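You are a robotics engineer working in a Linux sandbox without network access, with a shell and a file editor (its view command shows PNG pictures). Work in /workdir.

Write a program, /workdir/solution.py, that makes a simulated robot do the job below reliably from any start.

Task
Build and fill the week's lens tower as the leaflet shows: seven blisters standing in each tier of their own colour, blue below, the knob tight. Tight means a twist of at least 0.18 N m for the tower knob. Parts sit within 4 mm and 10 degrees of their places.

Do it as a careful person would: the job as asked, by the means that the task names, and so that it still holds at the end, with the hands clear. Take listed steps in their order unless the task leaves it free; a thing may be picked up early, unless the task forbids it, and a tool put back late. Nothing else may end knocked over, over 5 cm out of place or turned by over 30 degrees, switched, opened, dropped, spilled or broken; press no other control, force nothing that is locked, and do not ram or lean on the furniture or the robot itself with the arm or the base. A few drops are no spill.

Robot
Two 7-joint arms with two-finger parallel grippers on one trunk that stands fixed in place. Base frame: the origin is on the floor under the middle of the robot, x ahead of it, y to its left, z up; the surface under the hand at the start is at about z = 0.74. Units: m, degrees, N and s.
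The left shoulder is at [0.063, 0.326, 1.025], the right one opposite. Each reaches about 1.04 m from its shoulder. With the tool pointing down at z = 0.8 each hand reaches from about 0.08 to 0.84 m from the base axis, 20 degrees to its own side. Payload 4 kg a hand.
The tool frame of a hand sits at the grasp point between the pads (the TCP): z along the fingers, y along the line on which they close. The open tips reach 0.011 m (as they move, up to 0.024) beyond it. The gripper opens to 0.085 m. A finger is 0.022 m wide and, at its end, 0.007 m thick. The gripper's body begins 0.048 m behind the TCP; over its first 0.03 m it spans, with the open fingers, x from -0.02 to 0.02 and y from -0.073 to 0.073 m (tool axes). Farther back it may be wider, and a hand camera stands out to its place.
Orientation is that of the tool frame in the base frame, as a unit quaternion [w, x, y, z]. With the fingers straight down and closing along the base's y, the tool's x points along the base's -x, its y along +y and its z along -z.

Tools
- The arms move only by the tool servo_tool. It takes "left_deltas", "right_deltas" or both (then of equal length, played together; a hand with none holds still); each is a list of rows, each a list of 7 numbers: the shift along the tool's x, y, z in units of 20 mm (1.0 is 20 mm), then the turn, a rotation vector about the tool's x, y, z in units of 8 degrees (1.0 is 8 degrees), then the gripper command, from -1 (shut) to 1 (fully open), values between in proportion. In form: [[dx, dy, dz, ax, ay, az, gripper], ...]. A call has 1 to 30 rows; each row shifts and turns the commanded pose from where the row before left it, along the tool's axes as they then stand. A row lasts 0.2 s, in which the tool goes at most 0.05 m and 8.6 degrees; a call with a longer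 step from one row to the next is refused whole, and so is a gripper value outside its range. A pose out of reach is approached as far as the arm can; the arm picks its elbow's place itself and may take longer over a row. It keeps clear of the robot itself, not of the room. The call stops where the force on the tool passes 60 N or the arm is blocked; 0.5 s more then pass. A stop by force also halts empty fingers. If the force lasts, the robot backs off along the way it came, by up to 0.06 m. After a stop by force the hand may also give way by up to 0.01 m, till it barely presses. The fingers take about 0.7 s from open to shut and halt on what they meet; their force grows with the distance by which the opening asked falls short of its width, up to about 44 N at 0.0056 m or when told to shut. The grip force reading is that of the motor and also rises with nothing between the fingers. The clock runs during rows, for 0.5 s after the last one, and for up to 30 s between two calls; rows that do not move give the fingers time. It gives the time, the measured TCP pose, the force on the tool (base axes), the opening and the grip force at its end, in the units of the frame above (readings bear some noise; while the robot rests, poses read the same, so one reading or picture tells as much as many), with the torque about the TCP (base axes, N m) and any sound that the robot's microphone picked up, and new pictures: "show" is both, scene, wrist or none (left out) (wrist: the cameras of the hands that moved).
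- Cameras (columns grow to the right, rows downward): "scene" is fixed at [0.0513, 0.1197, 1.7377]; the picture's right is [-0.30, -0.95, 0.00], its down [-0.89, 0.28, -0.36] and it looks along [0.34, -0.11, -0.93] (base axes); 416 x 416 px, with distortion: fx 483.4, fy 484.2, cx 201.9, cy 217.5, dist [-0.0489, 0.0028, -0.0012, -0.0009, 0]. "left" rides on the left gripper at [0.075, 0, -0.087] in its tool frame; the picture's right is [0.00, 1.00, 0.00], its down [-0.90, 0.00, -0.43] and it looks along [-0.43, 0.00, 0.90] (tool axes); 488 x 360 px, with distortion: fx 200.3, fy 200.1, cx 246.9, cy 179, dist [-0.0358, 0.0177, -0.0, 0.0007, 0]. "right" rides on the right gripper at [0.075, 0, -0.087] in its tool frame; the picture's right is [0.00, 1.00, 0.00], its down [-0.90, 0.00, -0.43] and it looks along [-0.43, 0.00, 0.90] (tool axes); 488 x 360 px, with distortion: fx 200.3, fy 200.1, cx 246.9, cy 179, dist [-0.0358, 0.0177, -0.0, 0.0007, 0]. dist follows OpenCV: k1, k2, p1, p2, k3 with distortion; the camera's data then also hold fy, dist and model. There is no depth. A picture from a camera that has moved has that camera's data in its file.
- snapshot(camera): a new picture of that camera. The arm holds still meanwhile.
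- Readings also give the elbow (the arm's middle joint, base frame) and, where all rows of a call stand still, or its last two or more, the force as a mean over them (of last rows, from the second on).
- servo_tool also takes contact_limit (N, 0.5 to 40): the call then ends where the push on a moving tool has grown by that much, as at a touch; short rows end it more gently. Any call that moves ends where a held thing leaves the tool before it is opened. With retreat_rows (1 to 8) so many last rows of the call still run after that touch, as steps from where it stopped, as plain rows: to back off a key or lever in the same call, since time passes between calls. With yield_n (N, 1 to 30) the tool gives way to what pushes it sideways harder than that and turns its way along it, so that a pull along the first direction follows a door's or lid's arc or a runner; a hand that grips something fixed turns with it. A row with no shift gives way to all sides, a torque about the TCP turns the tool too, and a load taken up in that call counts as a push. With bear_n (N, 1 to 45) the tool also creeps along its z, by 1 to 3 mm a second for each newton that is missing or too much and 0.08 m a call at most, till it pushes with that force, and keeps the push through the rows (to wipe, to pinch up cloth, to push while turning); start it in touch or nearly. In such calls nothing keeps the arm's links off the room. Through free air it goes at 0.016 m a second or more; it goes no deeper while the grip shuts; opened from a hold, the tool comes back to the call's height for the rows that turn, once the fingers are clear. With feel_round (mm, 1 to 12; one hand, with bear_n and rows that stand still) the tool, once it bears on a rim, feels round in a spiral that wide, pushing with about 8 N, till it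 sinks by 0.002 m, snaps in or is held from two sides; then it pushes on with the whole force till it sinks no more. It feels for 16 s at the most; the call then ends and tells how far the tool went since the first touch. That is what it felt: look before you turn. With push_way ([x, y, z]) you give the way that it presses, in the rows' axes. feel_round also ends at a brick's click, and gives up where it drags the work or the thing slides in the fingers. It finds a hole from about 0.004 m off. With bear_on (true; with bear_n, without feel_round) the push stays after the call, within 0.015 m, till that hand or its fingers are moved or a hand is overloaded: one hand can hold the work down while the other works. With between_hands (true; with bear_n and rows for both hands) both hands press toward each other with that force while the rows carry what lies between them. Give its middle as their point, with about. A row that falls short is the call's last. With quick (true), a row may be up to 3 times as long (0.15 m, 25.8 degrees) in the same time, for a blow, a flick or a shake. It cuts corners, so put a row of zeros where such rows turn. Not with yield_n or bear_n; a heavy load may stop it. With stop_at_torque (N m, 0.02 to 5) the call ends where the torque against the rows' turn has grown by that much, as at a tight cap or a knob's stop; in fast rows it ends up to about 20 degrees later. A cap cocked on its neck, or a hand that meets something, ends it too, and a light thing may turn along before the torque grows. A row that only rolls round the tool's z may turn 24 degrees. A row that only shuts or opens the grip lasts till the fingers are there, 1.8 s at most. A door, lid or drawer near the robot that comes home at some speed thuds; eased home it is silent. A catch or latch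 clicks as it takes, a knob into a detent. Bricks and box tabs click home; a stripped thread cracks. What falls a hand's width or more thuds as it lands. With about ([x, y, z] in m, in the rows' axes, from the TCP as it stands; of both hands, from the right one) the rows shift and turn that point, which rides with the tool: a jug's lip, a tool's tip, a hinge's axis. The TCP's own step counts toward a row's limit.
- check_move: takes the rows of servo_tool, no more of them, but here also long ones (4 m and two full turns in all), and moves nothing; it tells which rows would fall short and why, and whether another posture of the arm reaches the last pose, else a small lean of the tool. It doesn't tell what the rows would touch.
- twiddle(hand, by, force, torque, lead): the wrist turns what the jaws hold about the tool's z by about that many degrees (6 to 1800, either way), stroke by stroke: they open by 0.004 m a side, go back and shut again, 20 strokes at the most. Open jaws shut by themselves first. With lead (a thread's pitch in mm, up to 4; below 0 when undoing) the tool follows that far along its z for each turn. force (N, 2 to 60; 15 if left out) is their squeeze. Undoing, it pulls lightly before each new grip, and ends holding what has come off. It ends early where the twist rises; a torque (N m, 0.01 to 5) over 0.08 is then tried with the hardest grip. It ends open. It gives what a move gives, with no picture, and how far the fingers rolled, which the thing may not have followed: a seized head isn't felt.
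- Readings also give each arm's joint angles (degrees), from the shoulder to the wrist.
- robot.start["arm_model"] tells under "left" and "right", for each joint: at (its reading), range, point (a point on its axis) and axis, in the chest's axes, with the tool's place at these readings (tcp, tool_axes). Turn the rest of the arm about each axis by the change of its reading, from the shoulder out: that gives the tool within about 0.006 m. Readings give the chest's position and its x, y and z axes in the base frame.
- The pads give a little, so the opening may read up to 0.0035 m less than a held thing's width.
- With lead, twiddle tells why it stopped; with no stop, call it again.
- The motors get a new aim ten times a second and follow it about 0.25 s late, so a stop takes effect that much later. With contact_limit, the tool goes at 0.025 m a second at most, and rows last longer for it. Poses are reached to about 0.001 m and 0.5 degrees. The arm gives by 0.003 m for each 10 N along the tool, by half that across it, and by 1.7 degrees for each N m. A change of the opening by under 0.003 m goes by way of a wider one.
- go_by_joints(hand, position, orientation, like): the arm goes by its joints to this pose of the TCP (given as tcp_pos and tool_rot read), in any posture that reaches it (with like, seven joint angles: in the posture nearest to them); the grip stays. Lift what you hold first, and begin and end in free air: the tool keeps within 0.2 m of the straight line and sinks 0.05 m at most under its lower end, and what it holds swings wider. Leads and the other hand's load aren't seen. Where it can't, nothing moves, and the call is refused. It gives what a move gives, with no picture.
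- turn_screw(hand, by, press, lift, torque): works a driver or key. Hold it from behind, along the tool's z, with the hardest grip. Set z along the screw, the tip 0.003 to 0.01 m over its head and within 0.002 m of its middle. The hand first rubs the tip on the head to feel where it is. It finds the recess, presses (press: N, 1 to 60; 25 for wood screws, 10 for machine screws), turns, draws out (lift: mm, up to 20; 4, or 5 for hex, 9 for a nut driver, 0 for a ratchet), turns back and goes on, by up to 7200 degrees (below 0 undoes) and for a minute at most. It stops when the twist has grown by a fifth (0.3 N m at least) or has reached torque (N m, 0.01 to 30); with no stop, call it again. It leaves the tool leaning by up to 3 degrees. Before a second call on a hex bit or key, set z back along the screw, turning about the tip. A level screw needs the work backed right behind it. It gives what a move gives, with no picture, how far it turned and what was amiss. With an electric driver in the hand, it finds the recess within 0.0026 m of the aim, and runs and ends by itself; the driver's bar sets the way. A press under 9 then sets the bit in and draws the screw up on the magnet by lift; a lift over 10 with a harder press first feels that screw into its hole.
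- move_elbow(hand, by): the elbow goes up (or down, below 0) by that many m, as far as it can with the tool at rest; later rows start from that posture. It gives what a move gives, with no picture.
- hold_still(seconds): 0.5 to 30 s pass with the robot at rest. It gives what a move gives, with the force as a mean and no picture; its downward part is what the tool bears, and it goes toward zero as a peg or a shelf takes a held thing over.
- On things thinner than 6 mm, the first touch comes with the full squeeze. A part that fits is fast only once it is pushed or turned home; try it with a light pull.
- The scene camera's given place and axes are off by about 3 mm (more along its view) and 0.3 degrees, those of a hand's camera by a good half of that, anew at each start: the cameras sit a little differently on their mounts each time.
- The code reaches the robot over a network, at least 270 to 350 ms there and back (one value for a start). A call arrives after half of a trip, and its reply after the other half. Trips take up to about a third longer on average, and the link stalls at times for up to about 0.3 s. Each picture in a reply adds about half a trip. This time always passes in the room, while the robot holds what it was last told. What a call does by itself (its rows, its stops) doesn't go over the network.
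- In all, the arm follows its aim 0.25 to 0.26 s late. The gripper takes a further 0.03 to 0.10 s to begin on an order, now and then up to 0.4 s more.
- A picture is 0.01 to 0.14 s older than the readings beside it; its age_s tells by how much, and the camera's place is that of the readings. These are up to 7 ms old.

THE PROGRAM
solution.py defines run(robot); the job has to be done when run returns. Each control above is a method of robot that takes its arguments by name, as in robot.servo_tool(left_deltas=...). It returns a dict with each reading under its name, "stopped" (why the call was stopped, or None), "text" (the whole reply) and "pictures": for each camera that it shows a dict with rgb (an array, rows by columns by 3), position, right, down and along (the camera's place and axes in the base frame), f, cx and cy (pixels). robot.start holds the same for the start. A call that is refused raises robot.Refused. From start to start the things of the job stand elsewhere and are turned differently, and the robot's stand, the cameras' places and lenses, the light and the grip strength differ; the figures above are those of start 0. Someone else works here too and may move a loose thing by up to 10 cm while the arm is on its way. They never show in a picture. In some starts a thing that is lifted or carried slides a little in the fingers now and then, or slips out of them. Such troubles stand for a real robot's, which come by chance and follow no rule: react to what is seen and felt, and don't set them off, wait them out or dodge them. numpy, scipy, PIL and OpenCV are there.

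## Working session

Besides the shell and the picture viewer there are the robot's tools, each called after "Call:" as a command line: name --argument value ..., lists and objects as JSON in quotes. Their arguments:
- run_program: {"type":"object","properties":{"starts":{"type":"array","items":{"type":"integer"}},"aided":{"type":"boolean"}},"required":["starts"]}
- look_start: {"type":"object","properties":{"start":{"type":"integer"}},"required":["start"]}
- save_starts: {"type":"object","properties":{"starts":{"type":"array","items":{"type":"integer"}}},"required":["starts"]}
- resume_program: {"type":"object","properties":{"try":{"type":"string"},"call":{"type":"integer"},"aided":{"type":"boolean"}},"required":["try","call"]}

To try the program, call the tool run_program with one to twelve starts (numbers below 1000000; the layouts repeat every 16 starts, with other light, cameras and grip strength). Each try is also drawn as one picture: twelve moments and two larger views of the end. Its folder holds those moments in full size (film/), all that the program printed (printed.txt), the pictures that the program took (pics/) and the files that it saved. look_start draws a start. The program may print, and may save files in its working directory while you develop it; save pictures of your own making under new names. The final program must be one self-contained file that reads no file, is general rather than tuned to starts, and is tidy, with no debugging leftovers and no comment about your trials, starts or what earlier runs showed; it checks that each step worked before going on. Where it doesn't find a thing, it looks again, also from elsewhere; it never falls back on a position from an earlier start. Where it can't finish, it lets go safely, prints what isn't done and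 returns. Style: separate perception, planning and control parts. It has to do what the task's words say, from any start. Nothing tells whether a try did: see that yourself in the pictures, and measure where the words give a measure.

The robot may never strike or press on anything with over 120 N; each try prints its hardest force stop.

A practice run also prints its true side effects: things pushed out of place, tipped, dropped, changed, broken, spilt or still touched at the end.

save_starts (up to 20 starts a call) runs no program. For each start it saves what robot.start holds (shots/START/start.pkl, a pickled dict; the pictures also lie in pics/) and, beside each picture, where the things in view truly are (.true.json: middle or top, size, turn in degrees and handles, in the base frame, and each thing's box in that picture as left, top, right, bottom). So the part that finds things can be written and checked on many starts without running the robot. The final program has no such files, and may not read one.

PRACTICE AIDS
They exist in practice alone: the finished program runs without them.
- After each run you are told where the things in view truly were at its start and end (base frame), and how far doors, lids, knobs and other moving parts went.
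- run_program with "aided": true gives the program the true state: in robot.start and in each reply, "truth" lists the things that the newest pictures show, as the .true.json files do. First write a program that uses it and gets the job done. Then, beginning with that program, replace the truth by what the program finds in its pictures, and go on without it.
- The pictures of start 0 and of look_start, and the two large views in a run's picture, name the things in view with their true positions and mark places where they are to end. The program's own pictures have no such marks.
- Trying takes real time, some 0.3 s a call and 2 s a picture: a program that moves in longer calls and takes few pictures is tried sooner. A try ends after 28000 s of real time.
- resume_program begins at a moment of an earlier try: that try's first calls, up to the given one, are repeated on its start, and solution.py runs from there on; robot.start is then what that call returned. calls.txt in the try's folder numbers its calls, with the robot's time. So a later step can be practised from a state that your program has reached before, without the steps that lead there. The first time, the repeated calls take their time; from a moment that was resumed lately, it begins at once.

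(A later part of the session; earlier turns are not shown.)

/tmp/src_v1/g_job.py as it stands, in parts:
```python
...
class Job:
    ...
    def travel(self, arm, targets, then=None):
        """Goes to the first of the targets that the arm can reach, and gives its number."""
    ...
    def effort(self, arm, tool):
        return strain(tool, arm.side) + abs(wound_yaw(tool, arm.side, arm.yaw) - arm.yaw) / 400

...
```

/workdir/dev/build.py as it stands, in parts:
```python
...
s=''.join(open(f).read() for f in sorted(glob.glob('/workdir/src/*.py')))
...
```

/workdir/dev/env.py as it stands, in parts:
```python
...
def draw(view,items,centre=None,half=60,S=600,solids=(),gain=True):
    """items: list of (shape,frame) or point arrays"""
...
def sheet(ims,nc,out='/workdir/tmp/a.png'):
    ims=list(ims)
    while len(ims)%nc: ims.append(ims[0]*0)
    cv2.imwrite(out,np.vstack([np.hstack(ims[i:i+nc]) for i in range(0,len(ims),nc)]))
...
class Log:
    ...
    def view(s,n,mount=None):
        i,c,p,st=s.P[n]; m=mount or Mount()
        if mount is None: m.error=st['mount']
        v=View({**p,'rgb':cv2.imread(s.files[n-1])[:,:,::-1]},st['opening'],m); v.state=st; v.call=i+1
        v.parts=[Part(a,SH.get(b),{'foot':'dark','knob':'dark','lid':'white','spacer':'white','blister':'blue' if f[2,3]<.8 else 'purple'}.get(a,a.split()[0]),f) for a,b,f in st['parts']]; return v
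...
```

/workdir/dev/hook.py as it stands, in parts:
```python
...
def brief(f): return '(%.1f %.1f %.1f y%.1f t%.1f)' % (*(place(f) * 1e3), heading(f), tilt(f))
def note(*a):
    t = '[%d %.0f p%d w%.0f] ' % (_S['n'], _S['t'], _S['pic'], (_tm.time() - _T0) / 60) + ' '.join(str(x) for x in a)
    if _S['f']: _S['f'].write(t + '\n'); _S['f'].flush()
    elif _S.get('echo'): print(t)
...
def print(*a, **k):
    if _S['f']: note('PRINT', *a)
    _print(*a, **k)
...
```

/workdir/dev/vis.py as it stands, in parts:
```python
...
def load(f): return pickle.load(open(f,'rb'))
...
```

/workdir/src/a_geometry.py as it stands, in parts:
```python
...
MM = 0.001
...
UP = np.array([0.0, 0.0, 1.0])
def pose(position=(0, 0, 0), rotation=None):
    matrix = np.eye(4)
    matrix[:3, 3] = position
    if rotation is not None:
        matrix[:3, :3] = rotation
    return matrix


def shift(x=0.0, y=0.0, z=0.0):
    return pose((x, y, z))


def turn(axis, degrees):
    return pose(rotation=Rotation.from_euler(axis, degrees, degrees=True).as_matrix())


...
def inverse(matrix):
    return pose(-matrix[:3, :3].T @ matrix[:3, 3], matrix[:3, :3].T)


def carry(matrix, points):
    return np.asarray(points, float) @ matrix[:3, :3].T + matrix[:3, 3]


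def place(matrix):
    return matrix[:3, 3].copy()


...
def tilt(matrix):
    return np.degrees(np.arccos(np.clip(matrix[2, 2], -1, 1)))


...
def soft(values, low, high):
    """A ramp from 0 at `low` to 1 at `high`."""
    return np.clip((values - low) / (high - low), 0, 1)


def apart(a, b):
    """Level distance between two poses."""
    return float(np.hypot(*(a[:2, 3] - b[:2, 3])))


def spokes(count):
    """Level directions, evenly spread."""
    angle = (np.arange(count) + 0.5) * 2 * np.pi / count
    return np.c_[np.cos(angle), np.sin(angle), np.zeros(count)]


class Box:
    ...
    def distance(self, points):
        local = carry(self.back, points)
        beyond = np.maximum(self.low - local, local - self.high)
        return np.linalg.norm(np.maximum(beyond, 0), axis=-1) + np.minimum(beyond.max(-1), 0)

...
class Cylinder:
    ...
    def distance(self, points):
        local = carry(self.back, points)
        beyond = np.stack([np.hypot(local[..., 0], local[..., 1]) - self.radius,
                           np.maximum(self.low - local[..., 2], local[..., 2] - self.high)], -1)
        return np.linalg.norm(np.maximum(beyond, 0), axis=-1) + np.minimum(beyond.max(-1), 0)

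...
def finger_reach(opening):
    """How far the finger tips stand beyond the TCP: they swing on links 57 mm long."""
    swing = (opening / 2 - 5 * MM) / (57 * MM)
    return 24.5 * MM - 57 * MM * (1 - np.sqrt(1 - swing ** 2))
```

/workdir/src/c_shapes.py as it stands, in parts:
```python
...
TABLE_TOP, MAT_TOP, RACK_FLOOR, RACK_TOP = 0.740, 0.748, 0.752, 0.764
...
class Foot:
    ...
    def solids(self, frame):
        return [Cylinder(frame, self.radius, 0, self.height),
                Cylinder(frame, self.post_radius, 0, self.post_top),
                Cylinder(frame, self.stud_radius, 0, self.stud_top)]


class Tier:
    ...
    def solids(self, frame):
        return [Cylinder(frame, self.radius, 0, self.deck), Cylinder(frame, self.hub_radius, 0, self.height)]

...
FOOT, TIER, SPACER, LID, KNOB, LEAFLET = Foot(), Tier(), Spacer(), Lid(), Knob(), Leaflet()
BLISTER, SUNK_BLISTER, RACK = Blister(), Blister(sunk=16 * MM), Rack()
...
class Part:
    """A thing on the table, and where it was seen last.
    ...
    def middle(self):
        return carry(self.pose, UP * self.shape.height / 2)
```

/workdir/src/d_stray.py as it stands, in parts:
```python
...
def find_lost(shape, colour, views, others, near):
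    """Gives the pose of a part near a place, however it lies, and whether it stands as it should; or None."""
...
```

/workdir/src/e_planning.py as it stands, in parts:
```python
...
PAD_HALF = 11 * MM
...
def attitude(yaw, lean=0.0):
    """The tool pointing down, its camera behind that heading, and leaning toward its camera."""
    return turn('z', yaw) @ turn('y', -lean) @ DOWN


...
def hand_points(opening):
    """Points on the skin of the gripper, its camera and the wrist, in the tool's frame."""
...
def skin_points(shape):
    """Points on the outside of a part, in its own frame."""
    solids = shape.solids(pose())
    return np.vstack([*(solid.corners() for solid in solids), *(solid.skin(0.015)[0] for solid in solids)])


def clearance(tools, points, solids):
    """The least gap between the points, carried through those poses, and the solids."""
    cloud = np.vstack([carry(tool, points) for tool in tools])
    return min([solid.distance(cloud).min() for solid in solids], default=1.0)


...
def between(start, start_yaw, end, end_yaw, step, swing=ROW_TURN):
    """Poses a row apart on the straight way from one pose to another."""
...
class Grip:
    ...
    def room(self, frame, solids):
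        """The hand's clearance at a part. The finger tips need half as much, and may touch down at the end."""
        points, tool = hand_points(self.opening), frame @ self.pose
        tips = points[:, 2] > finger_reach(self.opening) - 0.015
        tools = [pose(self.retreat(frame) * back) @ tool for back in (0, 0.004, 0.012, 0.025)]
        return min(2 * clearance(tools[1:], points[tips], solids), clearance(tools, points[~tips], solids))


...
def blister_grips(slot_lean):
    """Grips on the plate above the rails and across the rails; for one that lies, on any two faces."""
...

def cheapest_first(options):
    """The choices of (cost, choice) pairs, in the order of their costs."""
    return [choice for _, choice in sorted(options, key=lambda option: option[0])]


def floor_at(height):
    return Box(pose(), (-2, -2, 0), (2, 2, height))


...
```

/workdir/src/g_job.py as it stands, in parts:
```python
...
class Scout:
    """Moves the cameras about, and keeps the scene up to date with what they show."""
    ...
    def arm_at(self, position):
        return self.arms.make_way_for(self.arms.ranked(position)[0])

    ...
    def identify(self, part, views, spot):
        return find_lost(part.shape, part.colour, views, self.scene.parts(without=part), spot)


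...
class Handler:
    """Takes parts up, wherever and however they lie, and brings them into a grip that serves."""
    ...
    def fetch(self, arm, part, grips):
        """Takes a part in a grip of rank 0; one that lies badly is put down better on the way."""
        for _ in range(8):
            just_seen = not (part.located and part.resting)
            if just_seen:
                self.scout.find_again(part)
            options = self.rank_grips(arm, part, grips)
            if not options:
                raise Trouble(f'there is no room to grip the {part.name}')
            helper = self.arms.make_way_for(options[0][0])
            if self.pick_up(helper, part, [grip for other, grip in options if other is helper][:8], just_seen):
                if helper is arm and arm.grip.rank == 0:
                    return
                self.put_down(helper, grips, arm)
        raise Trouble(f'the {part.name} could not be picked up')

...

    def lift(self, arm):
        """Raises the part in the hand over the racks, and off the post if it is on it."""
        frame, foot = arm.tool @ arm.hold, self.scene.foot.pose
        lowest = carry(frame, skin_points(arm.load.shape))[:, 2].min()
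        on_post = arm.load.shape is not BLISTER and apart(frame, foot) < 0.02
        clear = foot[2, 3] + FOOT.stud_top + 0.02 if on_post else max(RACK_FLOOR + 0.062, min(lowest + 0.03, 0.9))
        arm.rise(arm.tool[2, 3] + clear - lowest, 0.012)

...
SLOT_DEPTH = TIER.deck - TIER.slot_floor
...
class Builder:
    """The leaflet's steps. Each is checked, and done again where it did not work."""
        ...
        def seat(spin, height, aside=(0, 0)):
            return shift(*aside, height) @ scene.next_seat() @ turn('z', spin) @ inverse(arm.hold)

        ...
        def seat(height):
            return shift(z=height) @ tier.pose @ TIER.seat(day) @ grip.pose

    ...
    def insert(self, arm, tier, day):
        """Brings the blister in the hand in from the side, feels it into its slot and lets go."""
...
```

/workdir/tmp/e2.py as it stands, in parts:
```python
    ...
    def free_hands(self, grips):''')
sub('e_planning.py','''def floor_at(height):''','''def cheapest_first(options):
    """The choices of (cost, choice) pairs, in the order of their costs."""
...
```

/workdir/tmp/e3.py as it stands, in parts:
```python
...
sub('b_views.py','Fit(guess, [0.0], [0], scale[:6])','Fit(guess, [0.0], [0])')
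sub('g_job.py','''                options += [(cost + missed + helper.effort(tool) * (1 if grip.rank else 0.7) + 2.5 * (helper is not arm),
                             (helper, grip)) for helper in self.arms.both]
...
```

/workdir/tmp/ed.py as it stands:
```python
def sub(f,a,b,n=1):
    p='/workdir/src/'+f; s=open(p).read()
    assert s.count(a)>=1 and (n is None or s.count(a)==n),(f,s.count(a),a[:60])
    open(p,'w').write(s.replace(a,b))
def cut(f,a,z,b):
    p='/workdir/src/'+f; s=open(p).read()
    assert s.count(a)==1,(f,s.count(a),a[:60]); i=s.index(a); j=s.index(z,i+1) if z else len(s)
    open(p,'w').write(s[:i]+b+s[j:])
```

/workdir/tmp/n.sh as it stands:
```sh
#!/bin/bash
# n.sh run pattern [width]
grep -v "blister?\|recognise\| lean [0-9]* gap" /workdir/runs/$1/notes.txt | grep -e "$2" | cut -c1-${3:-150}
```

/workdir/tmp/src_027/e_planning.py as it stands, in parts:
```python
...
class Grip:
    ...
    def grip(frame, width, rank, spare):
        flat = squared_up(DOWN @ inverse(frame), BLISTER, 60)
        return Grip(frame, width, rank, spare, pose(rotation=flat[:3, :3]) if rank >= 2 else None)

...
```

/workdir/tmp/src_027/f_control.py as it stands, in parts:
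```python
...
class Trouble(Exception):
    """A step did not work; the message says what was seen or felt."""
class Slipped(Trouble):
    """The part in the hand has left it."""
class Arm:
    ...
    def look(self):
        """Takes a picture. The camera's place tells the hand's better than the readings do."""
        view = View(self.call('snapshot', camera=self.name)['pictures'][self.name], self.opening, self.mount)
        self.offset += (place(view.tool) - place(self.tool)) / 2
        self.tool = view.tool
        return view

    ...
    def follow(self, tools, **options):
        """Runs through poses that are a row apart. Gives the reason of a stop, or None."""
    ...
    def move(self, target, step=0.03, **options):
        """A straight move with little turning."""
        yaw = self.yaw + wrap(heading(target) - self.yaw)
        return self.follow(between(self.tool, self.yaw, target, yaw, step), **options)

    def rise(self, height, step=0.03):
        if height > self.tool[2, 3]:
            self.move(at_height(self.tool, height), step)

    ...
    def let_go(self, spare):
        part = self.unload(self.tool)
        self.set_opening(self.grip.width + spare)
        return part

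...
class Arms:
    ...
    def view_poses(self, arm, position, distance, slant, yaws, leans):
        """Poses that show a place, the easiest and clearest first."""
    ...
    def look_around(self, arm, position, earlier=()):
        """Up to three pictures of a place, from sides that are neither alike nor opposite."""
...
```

View /workdir/tmp/a.png

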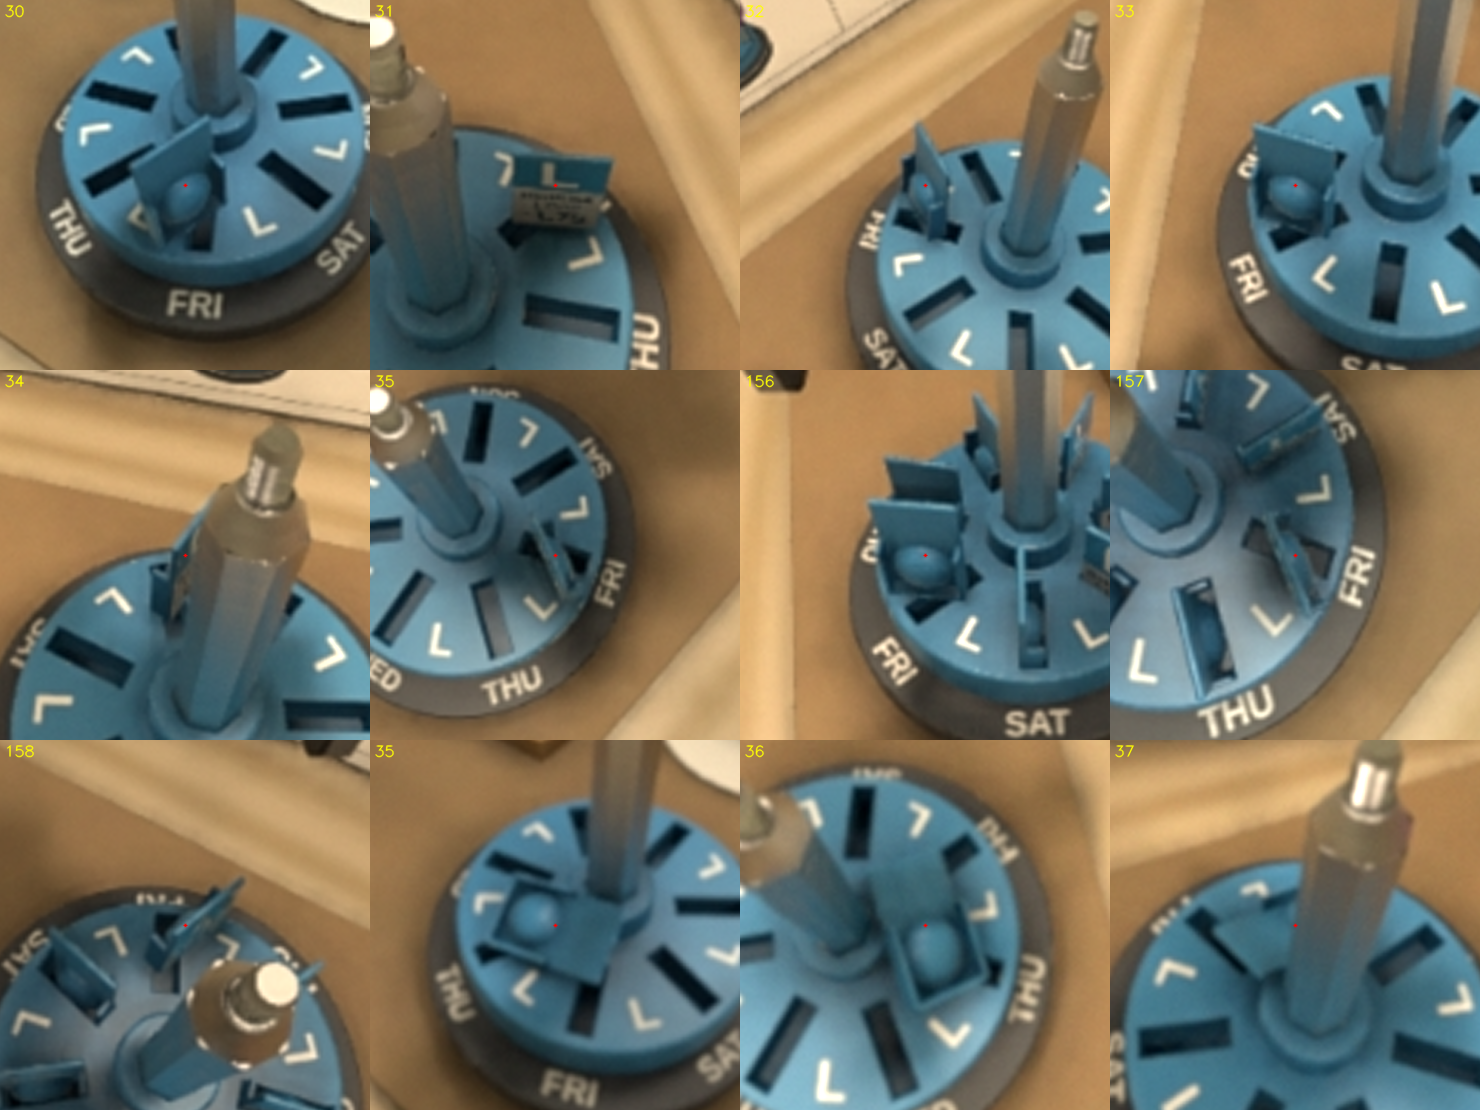

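```bash
cd /workdir; tmp/n.sh 028_start126 "find again" 140 | tail -3; cat > tmp/t7.py <<'E'
import sys; sys.path.insert(0,'/workdir/dev')
from env import *
import env; env.note=lambda *a:None
L=Log('028_start126'); n=max(L.P); V=[L.view(k) for k in (n-2,n-1,n)]
fr,_=find_lost(BLISTER,'blue',V,V[-1].parts,np.array([0.374,0.163,0.763]))
print(brief(fr)); pickle.dump((fr,[(p.name,p.pose) for p in V[-1].parts]),open('/workdir/tmp/c126.pkl','wb'))
S=[s for p in V[-1].parts for s in p.solids()]+[floor_at(MAT_TOP)]
R=sorted([(g.room(fr,S)*1e3,g.rank,g.width*1e3,180-tilt(fr@g.pose)) for g in blister_grips(8) if (fr@g.pose)[2,2]<-0.35 and abs((fr@g.pose)[2,1])<0.8],reverse=True)
print(np.array(R[:8]))
sheet([draw(v,[(BLISTER,fr)],half=50,S=480) for v in V],3)
E
python tmp/t7.py
```

```text
[476 985 p95 w24] find again blue blister [375.  162.8 763. ] 3 ('(395.1 173.9 754.5 y124.2 t90.0)', False)
[490 1022 p99 w25] find again blue blister [375.  162.6 763. ] 3 ('(395.6 172.9 754.6 y120.8 t90.0)', False)
[504 1061 p103 w26] find again blue blister [375.3 162.1 763. ] 3 ('(394.8 174.4 753.9 y118.6 t90.0)', False)
(394.8 174.3 753.9 y-59.6 t90.0)
[[-1.34  2.45 27.6  45.  ]
 [-1.34  2.45 27.6  45.  ]
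 [-4.03  2.22 27.6  22.  ]
 [-4.03  2.22 27.6  22.  ]
 [-4.46  2.95 46.   45.  ]
 [-4.46  2.95 46.   45.  ]
 [-5.69  2.95 46.   45.  ]
 [-5.69  2.95 46.   45.  ]]
```

View /workdir/tmp/a.png

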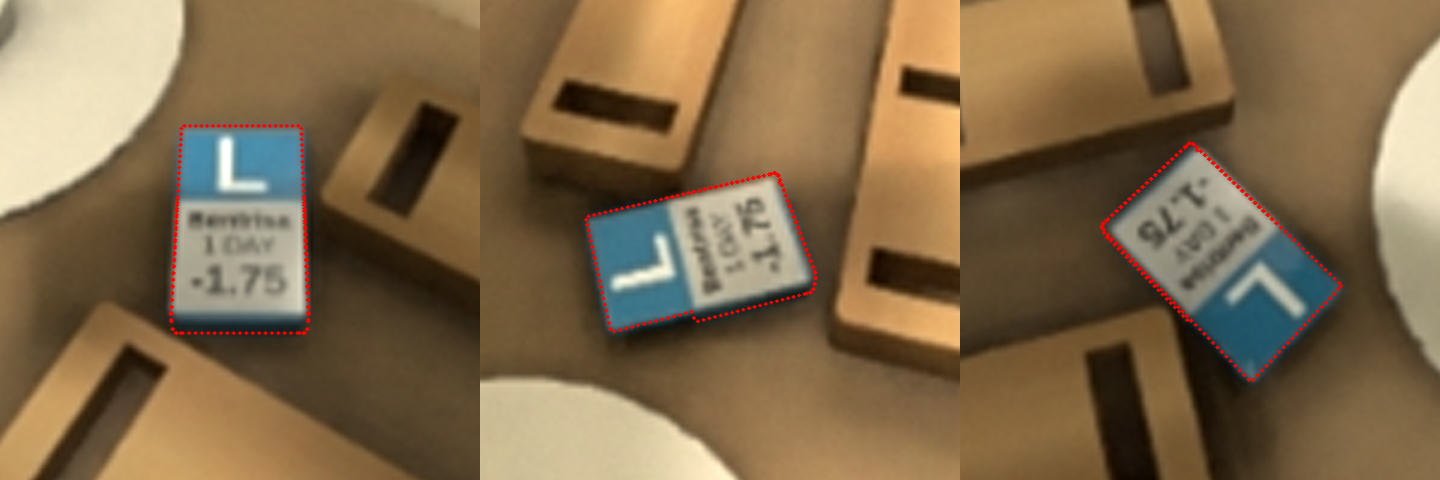

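```bash
cd /workdir; cat dev/hook.py
```

```text
# ---------------- development hooks ----------------
import pickle as _pk, traceback as _tb, time as _tm
np.set_printoptions(precision=1, suppress=True, linewidth=200)
_T0 = _tm.time(); _CAP = [1400, 3600]
_S = {'t': 0.0, 'n': 0, 'pic': 0, 'log': [], 'f': None, 'job': None}
def brief(f): return '(%.1f %.1f %.1f y%.1f t%.1f)' % (*(place(f) * 1e3), heading(f), tilt(f))
def note(*a):
    t = '[%d %.0f p%d w%.0f] ' % (_S['n'], _S['t'], _S['pic'], (_tm.time() - _T0) / 60) + ' '.join(str(x) for x in a)
    if _S['f']: _S['f'].write(t + '\n'); _S['f'].flush()
    elif _S.get('echo'): print(t)
class _Proxy:
    def __init__(s, r): s._r = r; s.start = r.start; s.Refused = r.Refused
    def __getattr__(s, name):
        def call(**k):
            _S['n'] += 1
            if _S['n'] > _CAP[0] or _tm.time() - _T0 > _CAP[1]: raise RuntimeError('dev cap')
            k = _S.get('tamper', lambda n, k: k)(name, k)
            try: rep = getattr(s._r, name)(**k)
            except s.Refused as e:
                note('REFUSED', name, str(e)[:300]); _S['log'].append({'name': name, 'args': k, 'refused': str(e)}); raise
            _S['t'] = rep.get('time', _S['t'])
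            e = {'name': name, 'args': k, 'reply': {a: b for a, b in rep.items() if a != 'pictures'}, 'pics': {}}
            for c, p in (rep.get('pictures') or {}).items():
                _S['pic'] += 1
                e['pics'][c] = {**{a: b for a, b in p.items() if a != 'rgb'}, 'no': _S['pic']}
            j = _S['job']
            if e['pics'] and j is not None and k.get('camera') in ('left', 'right'):
                a = j.arms.both[k['camera'] == 'right']
                e['state'] = dict(tool=a.tool, opening=a.opening, mount=a.mount.error.copy(), hold=a.hold if a.load else None, load=a.load.name if a.load else None,
                                  parts=[(p.name, type(p.shape).__name__, p.pose) for p in j.scene.parts()])
            if name == 'check_move' and 'every row' not in rep['text']: note('check', rep['text'][:260].replace('\n', ' '))
            if name in ('twiddle',) or (rep.get('stopped') and ('contact_limit' not in k or 'left the' in rep['stopped'])): note(name, 'stopped', rep.get('stopped'), rep.get('left_tcp_pos'), rep.get('right_tcp_pos'))
            for key in rep:
                if 'sound' in key and rep[key]: note('SOUND', rep[key])
            if e['pics'] and 'truth' in rep and e.get('state') and e['state']['load']:
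                F = a.tool @ a.hold; sh = a.load.shape; mid = carry(F, (0, 0, sh.height / 2))
                T = [t for t in rep['truth'] if a.load.name.split()[-1] in t['name'] and 'centre' in t]
                if T:
                    t = min(T, key=lambda t: np.linalg.norm(np.array(t['centre']) - mid))
                    note('   TRUE hold', a.load.name, F[:3, :3].T @ (np.array(t['centre']) - mid) * 1e3, 'z %.0f' % (F[2, 3] * 1e3), {k: v for k, v in t.items() if k not in ('name', 'centre', 'box', 'handles', 'size', 'foot_top_z')})
            if e['pics'] and 'truth' in rep: _S.setdefault('truths', []).append(rep['truth'])
            _S['log'].append(e)
            return rep
        return call
_init = Builder.__init__
def _init2(self, robot): _init(self, robot); _S['job'] = self
Builder.__init__ = _init2
_identify = Scout.identify
def _identify2(self, part, views, spot):
    found = _identify(self, part, views, spot)
    known = [p.middle() for p in self.scene.parts(without=part) if p.shape is part.shape]
    words = {'lid': 'lid', 'spacer': 'ring'}.get(part.name, part.name).split(); seen = []
    for T in _S.get('truths', [])[-len(views):]:
        for t in T:
            if all(w in t['name'] for w in words) and 'centre' in t and all(np.linalg.norm(np.array(t['centre']) - k) > 0.008 for k in known + seen):
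                c = np.array(t['centre']); seen.append(c)
                note('   TRUE lies', c * 1e3, 'yaw', t.get('yaw'), 'tilt', t.get('tilt'), 'err', found and (carry(found[0], UP * part.shape.height / 2) - c) * 1e3)
    return found
Scout.identify = _identify2
_run = run
_print = print
def print(*a, **k):
    if _S['f']: note('PRINT', *a)
    _print(*a, **k)
def run(robot):
    _S['f'] = open('notes.txt', 'w'); t0 = _tm.process_time()
    try: _run(_Proxy(robot))
    except Exception:
        note(_tb.format_exc()); _print(_tb.format_exc()[-200:])
    note('end cpu %.0f' % (_tm.process_time() - t0))
    _pk.dump(_S['log'], open('log.pkl', 'wb'))
```

```bash
cd /workdir; sed -n 100,185p src/a_geometry.py; cat > tmp/e5.py <<'E'
import sys; sys.path.insert(0,'/workdir/tmp')
from ed import *
sub('e_planning.py','''def cheapest_first(options):''','''def way_out(part, solids):
    """The level shift that takes a part to more room, brushing little on the way."""
    ways = spokes(16)[:, None] * np.arange(0.005, 0.125, 0.005)[:, None]
    skin = carry(part.pose, skin_points(part.shape)) + UP * 2 * MM
    room = np.min([solid.distance(ways[:, :, None] + skin).min(2) for solid in solids], 0)
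    merit = np.minimum(room, 0.025) - 0.12 * np.linalg.norm(ways, axis=2) + np.cumsum(np.minimum(room, 0), 1)
    return ways[np.unravel_index(merit.argmax(), merit.shape)]


def pressing_poses(part):
    """Poses in which the edge of the shut fingers' tips rests on top of a part, over its middle."""
    column = part.middle() + UP * np.arange(0, 0.06, MM)[:, None]
    inside = np.min([solid.distance(column) for solid in part.solids()], 0) < 3 * MM
    top = pose(column[np.flatnonzero(inside)[-1]] - UP * 3 * MM)
    return [top @ attitude(yaw, lean) @ shift(-PAD_HALF, 0, -finger_reach(0))
            for lean, yaw in product((8, 22, 36), range(0, 360, 30))]


def cheapest_first(options):''')
sub('g_job.py','''                raise Trouble(f'there is no room to grip the {part.name}')
''','''                print(f'there is no room to grip the {part.name}')
                self.draw_clear(self.scout.arm_at(part.middle()), part)
                continue
''')
sub('g_job.py','''    def lift(self, arm):''','''    def draw_clear(self, arm, part):
        """Rests the shut fingers on a part, and slides it to where it has more room."""
        solids, points = self.scene.solids(without=part), hand_points(0)
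        way = way_out(part, solids)
        rooms = [(clearance([pose(way * share + UP * 4 * MM) @ tool for share in (0, 0.5, 1)], points, solids), tool)
                 for tool in pressing_poses(part)]
        tools = cheapest_first((arm.effort(tool) + (180 - tilt(tool)) / 60 + 3 * soft(room, 8 * MM, 0), tool)
                               for room, tool in rooms if room > 2 * MM)[:8]
        arm.asked_opening = 0
        tool = tools[self.arms.travel(arm, [shift(z=0.045) @ tool for tool in tools], tools)]
        arm.move(shift(z=0.012) @ tool)
        part.located = False
        if arm.move(shift(z=-6 * MM) @ tool, 2 * MM, contact_limit=3):
            arm.follow([arm.tool] * 3 + between(arm.tool, arm.yaw, pose(way) @ arm.tool, arm.yaw, 6 * MM), bear_n=4)
            part.pose = pose(way) @ part.pose
        note('drawn', way * 1e3, brief(tool), brief(arm.tool), arm.force, part.middle() * 1e3)  #D
        arm.rise(arm.tool[2, 3] + 0.05)

    def lift(self, arm):''')
E
python tmp/e5.py; cat > tmp/t8.py <<'E'
import sys; sys.path.insert(0,'/workdir/dev')
from env import *
L=Log('028_start126'); P=L.view(max(L.P)).parts
fr,_=pickle.load(open('/workdir/tmp/c126.pkl','rb')); part=Part('b',BLISTER,'blue',fr); S=[s for p in P for s in p.solids()]
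import time; t=time.time(); w=way_out(part,S); print(w*1e3,time.time()-t)
for t in pressing_poses(part)[::7]:
    pts=carry(t,hand_points(0)); print(brief(t),pts[pts[:,2].argmin()]*1e3,clearance([pose(w*s+UP*0.004)@t for s in (0,.5,1)],hand_points(0),S))
print(part.middle())
E
python tmp/t8.py
```

```text
def spokes(count):
    """Level directions, evenly spread."""
    angle = (np.arange(count) + 0.5) * 2 * np.pi / count
    return np.c_[np.cos(angle), np.sin(angle), np.zeros(count)]


class Box:
    def __init__(self, frame, low, high):
        self.back, self.low, self.high = inverse(frame), np.array(low, float), np.array(high, float)

    def corners(self):
        return carry(inverse(self.back), list(product(*zip(self.low, self.high))))

    def skin(self, spacing):
        """Points that tile the surface, with their normals times their areas."""
        size, points, normals = self.high - self.low, [], []
        counts = np.maximum(np.round(size / spacing), 1).astype(int)
        ticks = [low + (np.arange(n) + 0.5) / n * side for low, side, n in zip(self.low, size, counts)]
        for axis, (sense, end) in product(range(3), ((-1, self.low), (1, self.high))):
            face = list(product(*ticks[:axis], [end[axis]], *ticks[axis + 1:]))
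            points += face
            normals += [sense * np.eye(3)[axis] * size.prod() / size[axis] / len(face)] * len(face)
        return carry(inverse(self.back), points), np.array(normals) @ self.back[:3, :3]

    def distance(self, points):
        local = carry(self.back, points)
        beyond = np.maximum(self.low - local, local - self.high)
        return np.linalg.norm(np.maximum(beyond, 0), axis=-1) + np.minimum(beyond.max(-1), 0)

    def hides(self, eye, points):
        start = carry(self.back, eye)
        way = carry(self.back, points) - start
        way = np.where(np.abs(way) < 1e-12, 1e-12, way)
        a, b = (self.low - start) / way, (self.high - start) / way
        enter, leave = np.minimum(a, b).max(-1), np.maximum(a, b).min(-1)
        return (enter < leave) & (leave > 0) & (enter < 1)


class Cylinder:
    def __init__(self, frame, radius, low, high):
        self.back, self.radius, self.low, self.high = inverse(frame), radius, low, high

    def corners(self):
        return carry(inverse(self.back), np.vstack([spokes(24) * self.radius + UP * z for z in (self.low, self.high)]))

    def skin(self, spacing):
        """Points that tile the surface, with their normals times their areas."""
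        rings, levels = (max(1, round(size / spacing)) for size in (self.radius, self.high - self.low))
        points, normals = [], []
        for radius in (np.arange(rings) + 0.5) / rings * self.radius:
            around = spokes(int(np.ceil(2 * np.pi * radius / spacing)))
            for sense, z in ((-1, self.low), (1, self.high)):
                points.append(around * radius + UP * z)
                normals.append(0 * around + sense * UP * 2 * np.pi * radius * self.radius / rings / len(around))
        around, rise = spokes(int(np.ceil(2 * np.pi * self.radius / spacing))), (self.high - self.low) / levels
        for z in self.low + (np.arange(levels) + 0.5) * rise:
            points.append(around * self.radius + UP * z)
            normals.append(around * 2 * np.pi * self.radius * rise / len(around))
        return carry(inverse(self.back), np.vstack(points)), np.vstack(normals) @ self.back[:3, :3]

    def distance(self, points):
        local = carry(self.back, points)
        beyond = np.stack([np.hypot(local[..., 0], local[..., 1]) - self.radius,
                           np.maximum(self.low - local[..., 2], local[..., 2] - self.high)], -1)
        return np.linalg.norm(np.maximum(beyond, 0), axis=-1) + np.minimum(beyond.max(-1), 0)

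    def hides(self, eye, points):
        start = carry(self.back, eye)
        way = carry(self.back, points) - start
        way = np.where(np.abs(way) < 1e-12, 1e-12, way)
        square = (way[..., :2] ** 2).sum(-1)
        middle = -(way[..., :2] @ start[:2]) / square
        reach = middle ** 2 - (start[:2] @ start[:2] - self.radius ** 2) / square
        half = np.sqrt(np.maximum(reach, 0))
        a, b = (self.low - start[2]) / way[..., 2], (self.high - start[2]) / way[..., 2]
        enter = np.maximum(middle - half, np.minimum(a, b))
        leave = np.minimum(middle + half, np.maximum(a, b))
        return (reach > 0) & (enter < leave) & (leave > 0) & (enter < 1)


def finger_reach(opening):
    """How far the finger tips stand beyond the TCP: they swing on links 57 mm long."""
    swing = (opening / 2 - 5 * MM) / (57 * MM)
    return 24.5 * MM - 57 * MM * (1 - np.sqrt(1 - swing ** 2))

[-5.56 -8.31  0.  ] 0.23118209838867188
(382.4 162.8 782.5 y-0.0 t172.0) [374.92 162.79 756.95] 0.007676130884573289
(368.4 159.0 782.5 y-150.0 t172.0) [374.92 162.79 756.95] 0.00667173428364454
(375.5 163.7 783.6 y60.0 t158.0) [374.92 162.79 756.95] 0.005041347921729844
(374.9 161.7 783.6 y-90.0 t158.0) [374.92 162.79 756.95] 0.01040140640826928
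(377.6 158.1 783.1 y120.0 t144.0) [374.92 162.79 756.95] 0.006710209773874193
(370.3 165.5 783.1 y-30.0 t144.0) [374.92 162.79 756.95] 0.00901736359169213
[0.37 0.16 0.75]
```

```bash
cd /workdir; cat > tmp/e6.py <<'E'
import sys; sys.path.insert(0,'/workdir/tmp')
from ed import *
cut('e_planning.py','def way_out(','def pressing_poses','''def way_out(part, grips, solids):
    """A short level shift of a part that brushes little on the way, and leaves room for a grip."""
    steepest = cheapest_first(((part.pose @ grip.pose)[2, 2], grip) for grip in grips)[:6]
    skin = carry(part.pose, skin_points(part.shape)) + UP * 2 * MM

    def cost(way):
        brushing = sum(max(-clearance([pose(way * share)], skin, solids), 0) for share in np.linspace(0, 1, 8))
        room = max(grip.room(pose(way) @ part.pose, solids) for grip in steepest)
        return np.linalg.norm(way) + 20 * brushing + 0.2 * soft(room, 12 * MM, -4 * MM)

    return min((spoke * length for spoke, length in product(spokes(14), (0.015, 0.03, 0.05, 0.08, 0.12))), key=cost)


''')
sub('g_job.py','self.draw_clear(self.scout.arm_at(part.middle()), part)','self.draw_clear(self.scout.arm_at(part.middle()), part, grips)')
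sub('g_job.py','def draw_clear(self, arm, part):','def draw_clear(self, arm, part, grips):')
sub('g_job.py','way_out(part, solids)','way_out(part, grips, solids)')
E
python tmp/e6.py; sed -i 's/way_out(part,S)/way_out(part,blister_grips(8),S)/' tmp/t8.py; python tmp/t8.py | head -1
cat > dev/deck.py <<'E'

# development: lets blisters fall over the deck, and forces the drawing of lying ones
class _Enough(BaseException): pass
_K = {'rng': None}
def _rng(robot):
    if _K['rng'] is None: _K['rng'] = np.random.default_rng(int(abs(robot.start['left_tcp_pos'][0]) * 1e4 + robot.start['left_joint angles'][0] * 10) % 99991 + 7)
    return _K['rng']
_steps = Builder.steps
def _steps2(self):
    r = _rng(self.arms.both[0].robot); s = _steps(self); _K['from'] = int(r.integers(0, 5))
    return s[:3] if r.random() < 0.6 else [s[0], s[4], s[5]]
Builder.steps = _steps2
_insert = Builder.insert
def _insert2(self, arm, tier, day):
    r = _K['rng']; part = arm.load
    if day < _K['from'] or getattr(part, 'dropped', 0) >= 2: return _insert(self, arm, tier, day)
    part.dropped = getattr(part, 'dropped', 0) + 1
    T = [tier.pose @ turn('z', -r.uniform(0, 60 if day < 5 else 15)) @ TIER.seat(day) @ shift(r.uniform(-2, 10) * MM, 0, SLOT_DEPTH + r.uniform(20, 60) * MM)
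         @ turn('z', r.uniform(-30, 30)) @ turn('x', r.uniform(-14, 14)) @ inverse(arm.hold) for _ in range(8)]
    T = [t for t in T if clearance([t], arm.points(), self.scene.solids()) > 0.006]
    self.arms.travel(arm, T, None, (place(tier.pose), 0.095))
    note('DROP over deck', day, brief(arm.tool @ arm.hold))
    arm.let_go(0.008)
    raise Slipped('test drop')
Builder.insert = _insert2
_fa = Scout.find_again
def _fa2(self, part):
    if part.shape is BLISTER and DECK_DATA and getattr(part, 'dropped', 0):
        tier = self.scene.stack[-1]; spot = np.r_[part.middle()[:2], tier.pose[2, 3] + 0.034]; arm = self.arm_at(spot)
        v = self.arms.look_around(arm, spot); f = self.identify(part, v, spot)
        note('find again', part.name, spot * 1e3, len(v), f and (brief(f[0]), f[1]))
        if f is None or (apart(f[0], tier.pose) < 0.07 and f[0][2, 3] > tier.pose[2, 3]):
            v = self.arms.look_around(arm, spot, v); f = self.identify(part, v, spot)
            note('find again', part.name, spot * 1e3, len(v), f and (brief(f[0]), f[1]))
            for yaw in range(0, 360, 60):
                try: self.arms.travel(arm, self.arms.view_poses(arm, spot, 0.21, 18, (yaw, yaw + 20), (32,))[:2])
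                except Trouble: continue
                arm.look(); note('LOW', yaw)
            if f is None: raise _Enough()
        part.pose, part.resting, part.located = f[0], f[1], True
        return
    return _fa(self, part)
Scout.find_again = _fa2
_rank = Handler.rank_grips
def _no_room(self, arm, part, grips):
    if part.shape is BLISTER and tilt(part.pose) > 60 and not hasattr(part, 'odd'):
        part.odd = True; return []
    return _rank(self, arm, part, grips)
Handler.rank_grips = _no_room
_run2 = _run
def _run(robot):
    try: _run2(robot)
    except _Enough: print('enough')
DECK_DATA = True; _CAP[:] = [700, 1500]
E
python dev/build.py dev/deck.py
```

```text
[ -0. -30.   0.] 13.819531917572021
2526 lines
```

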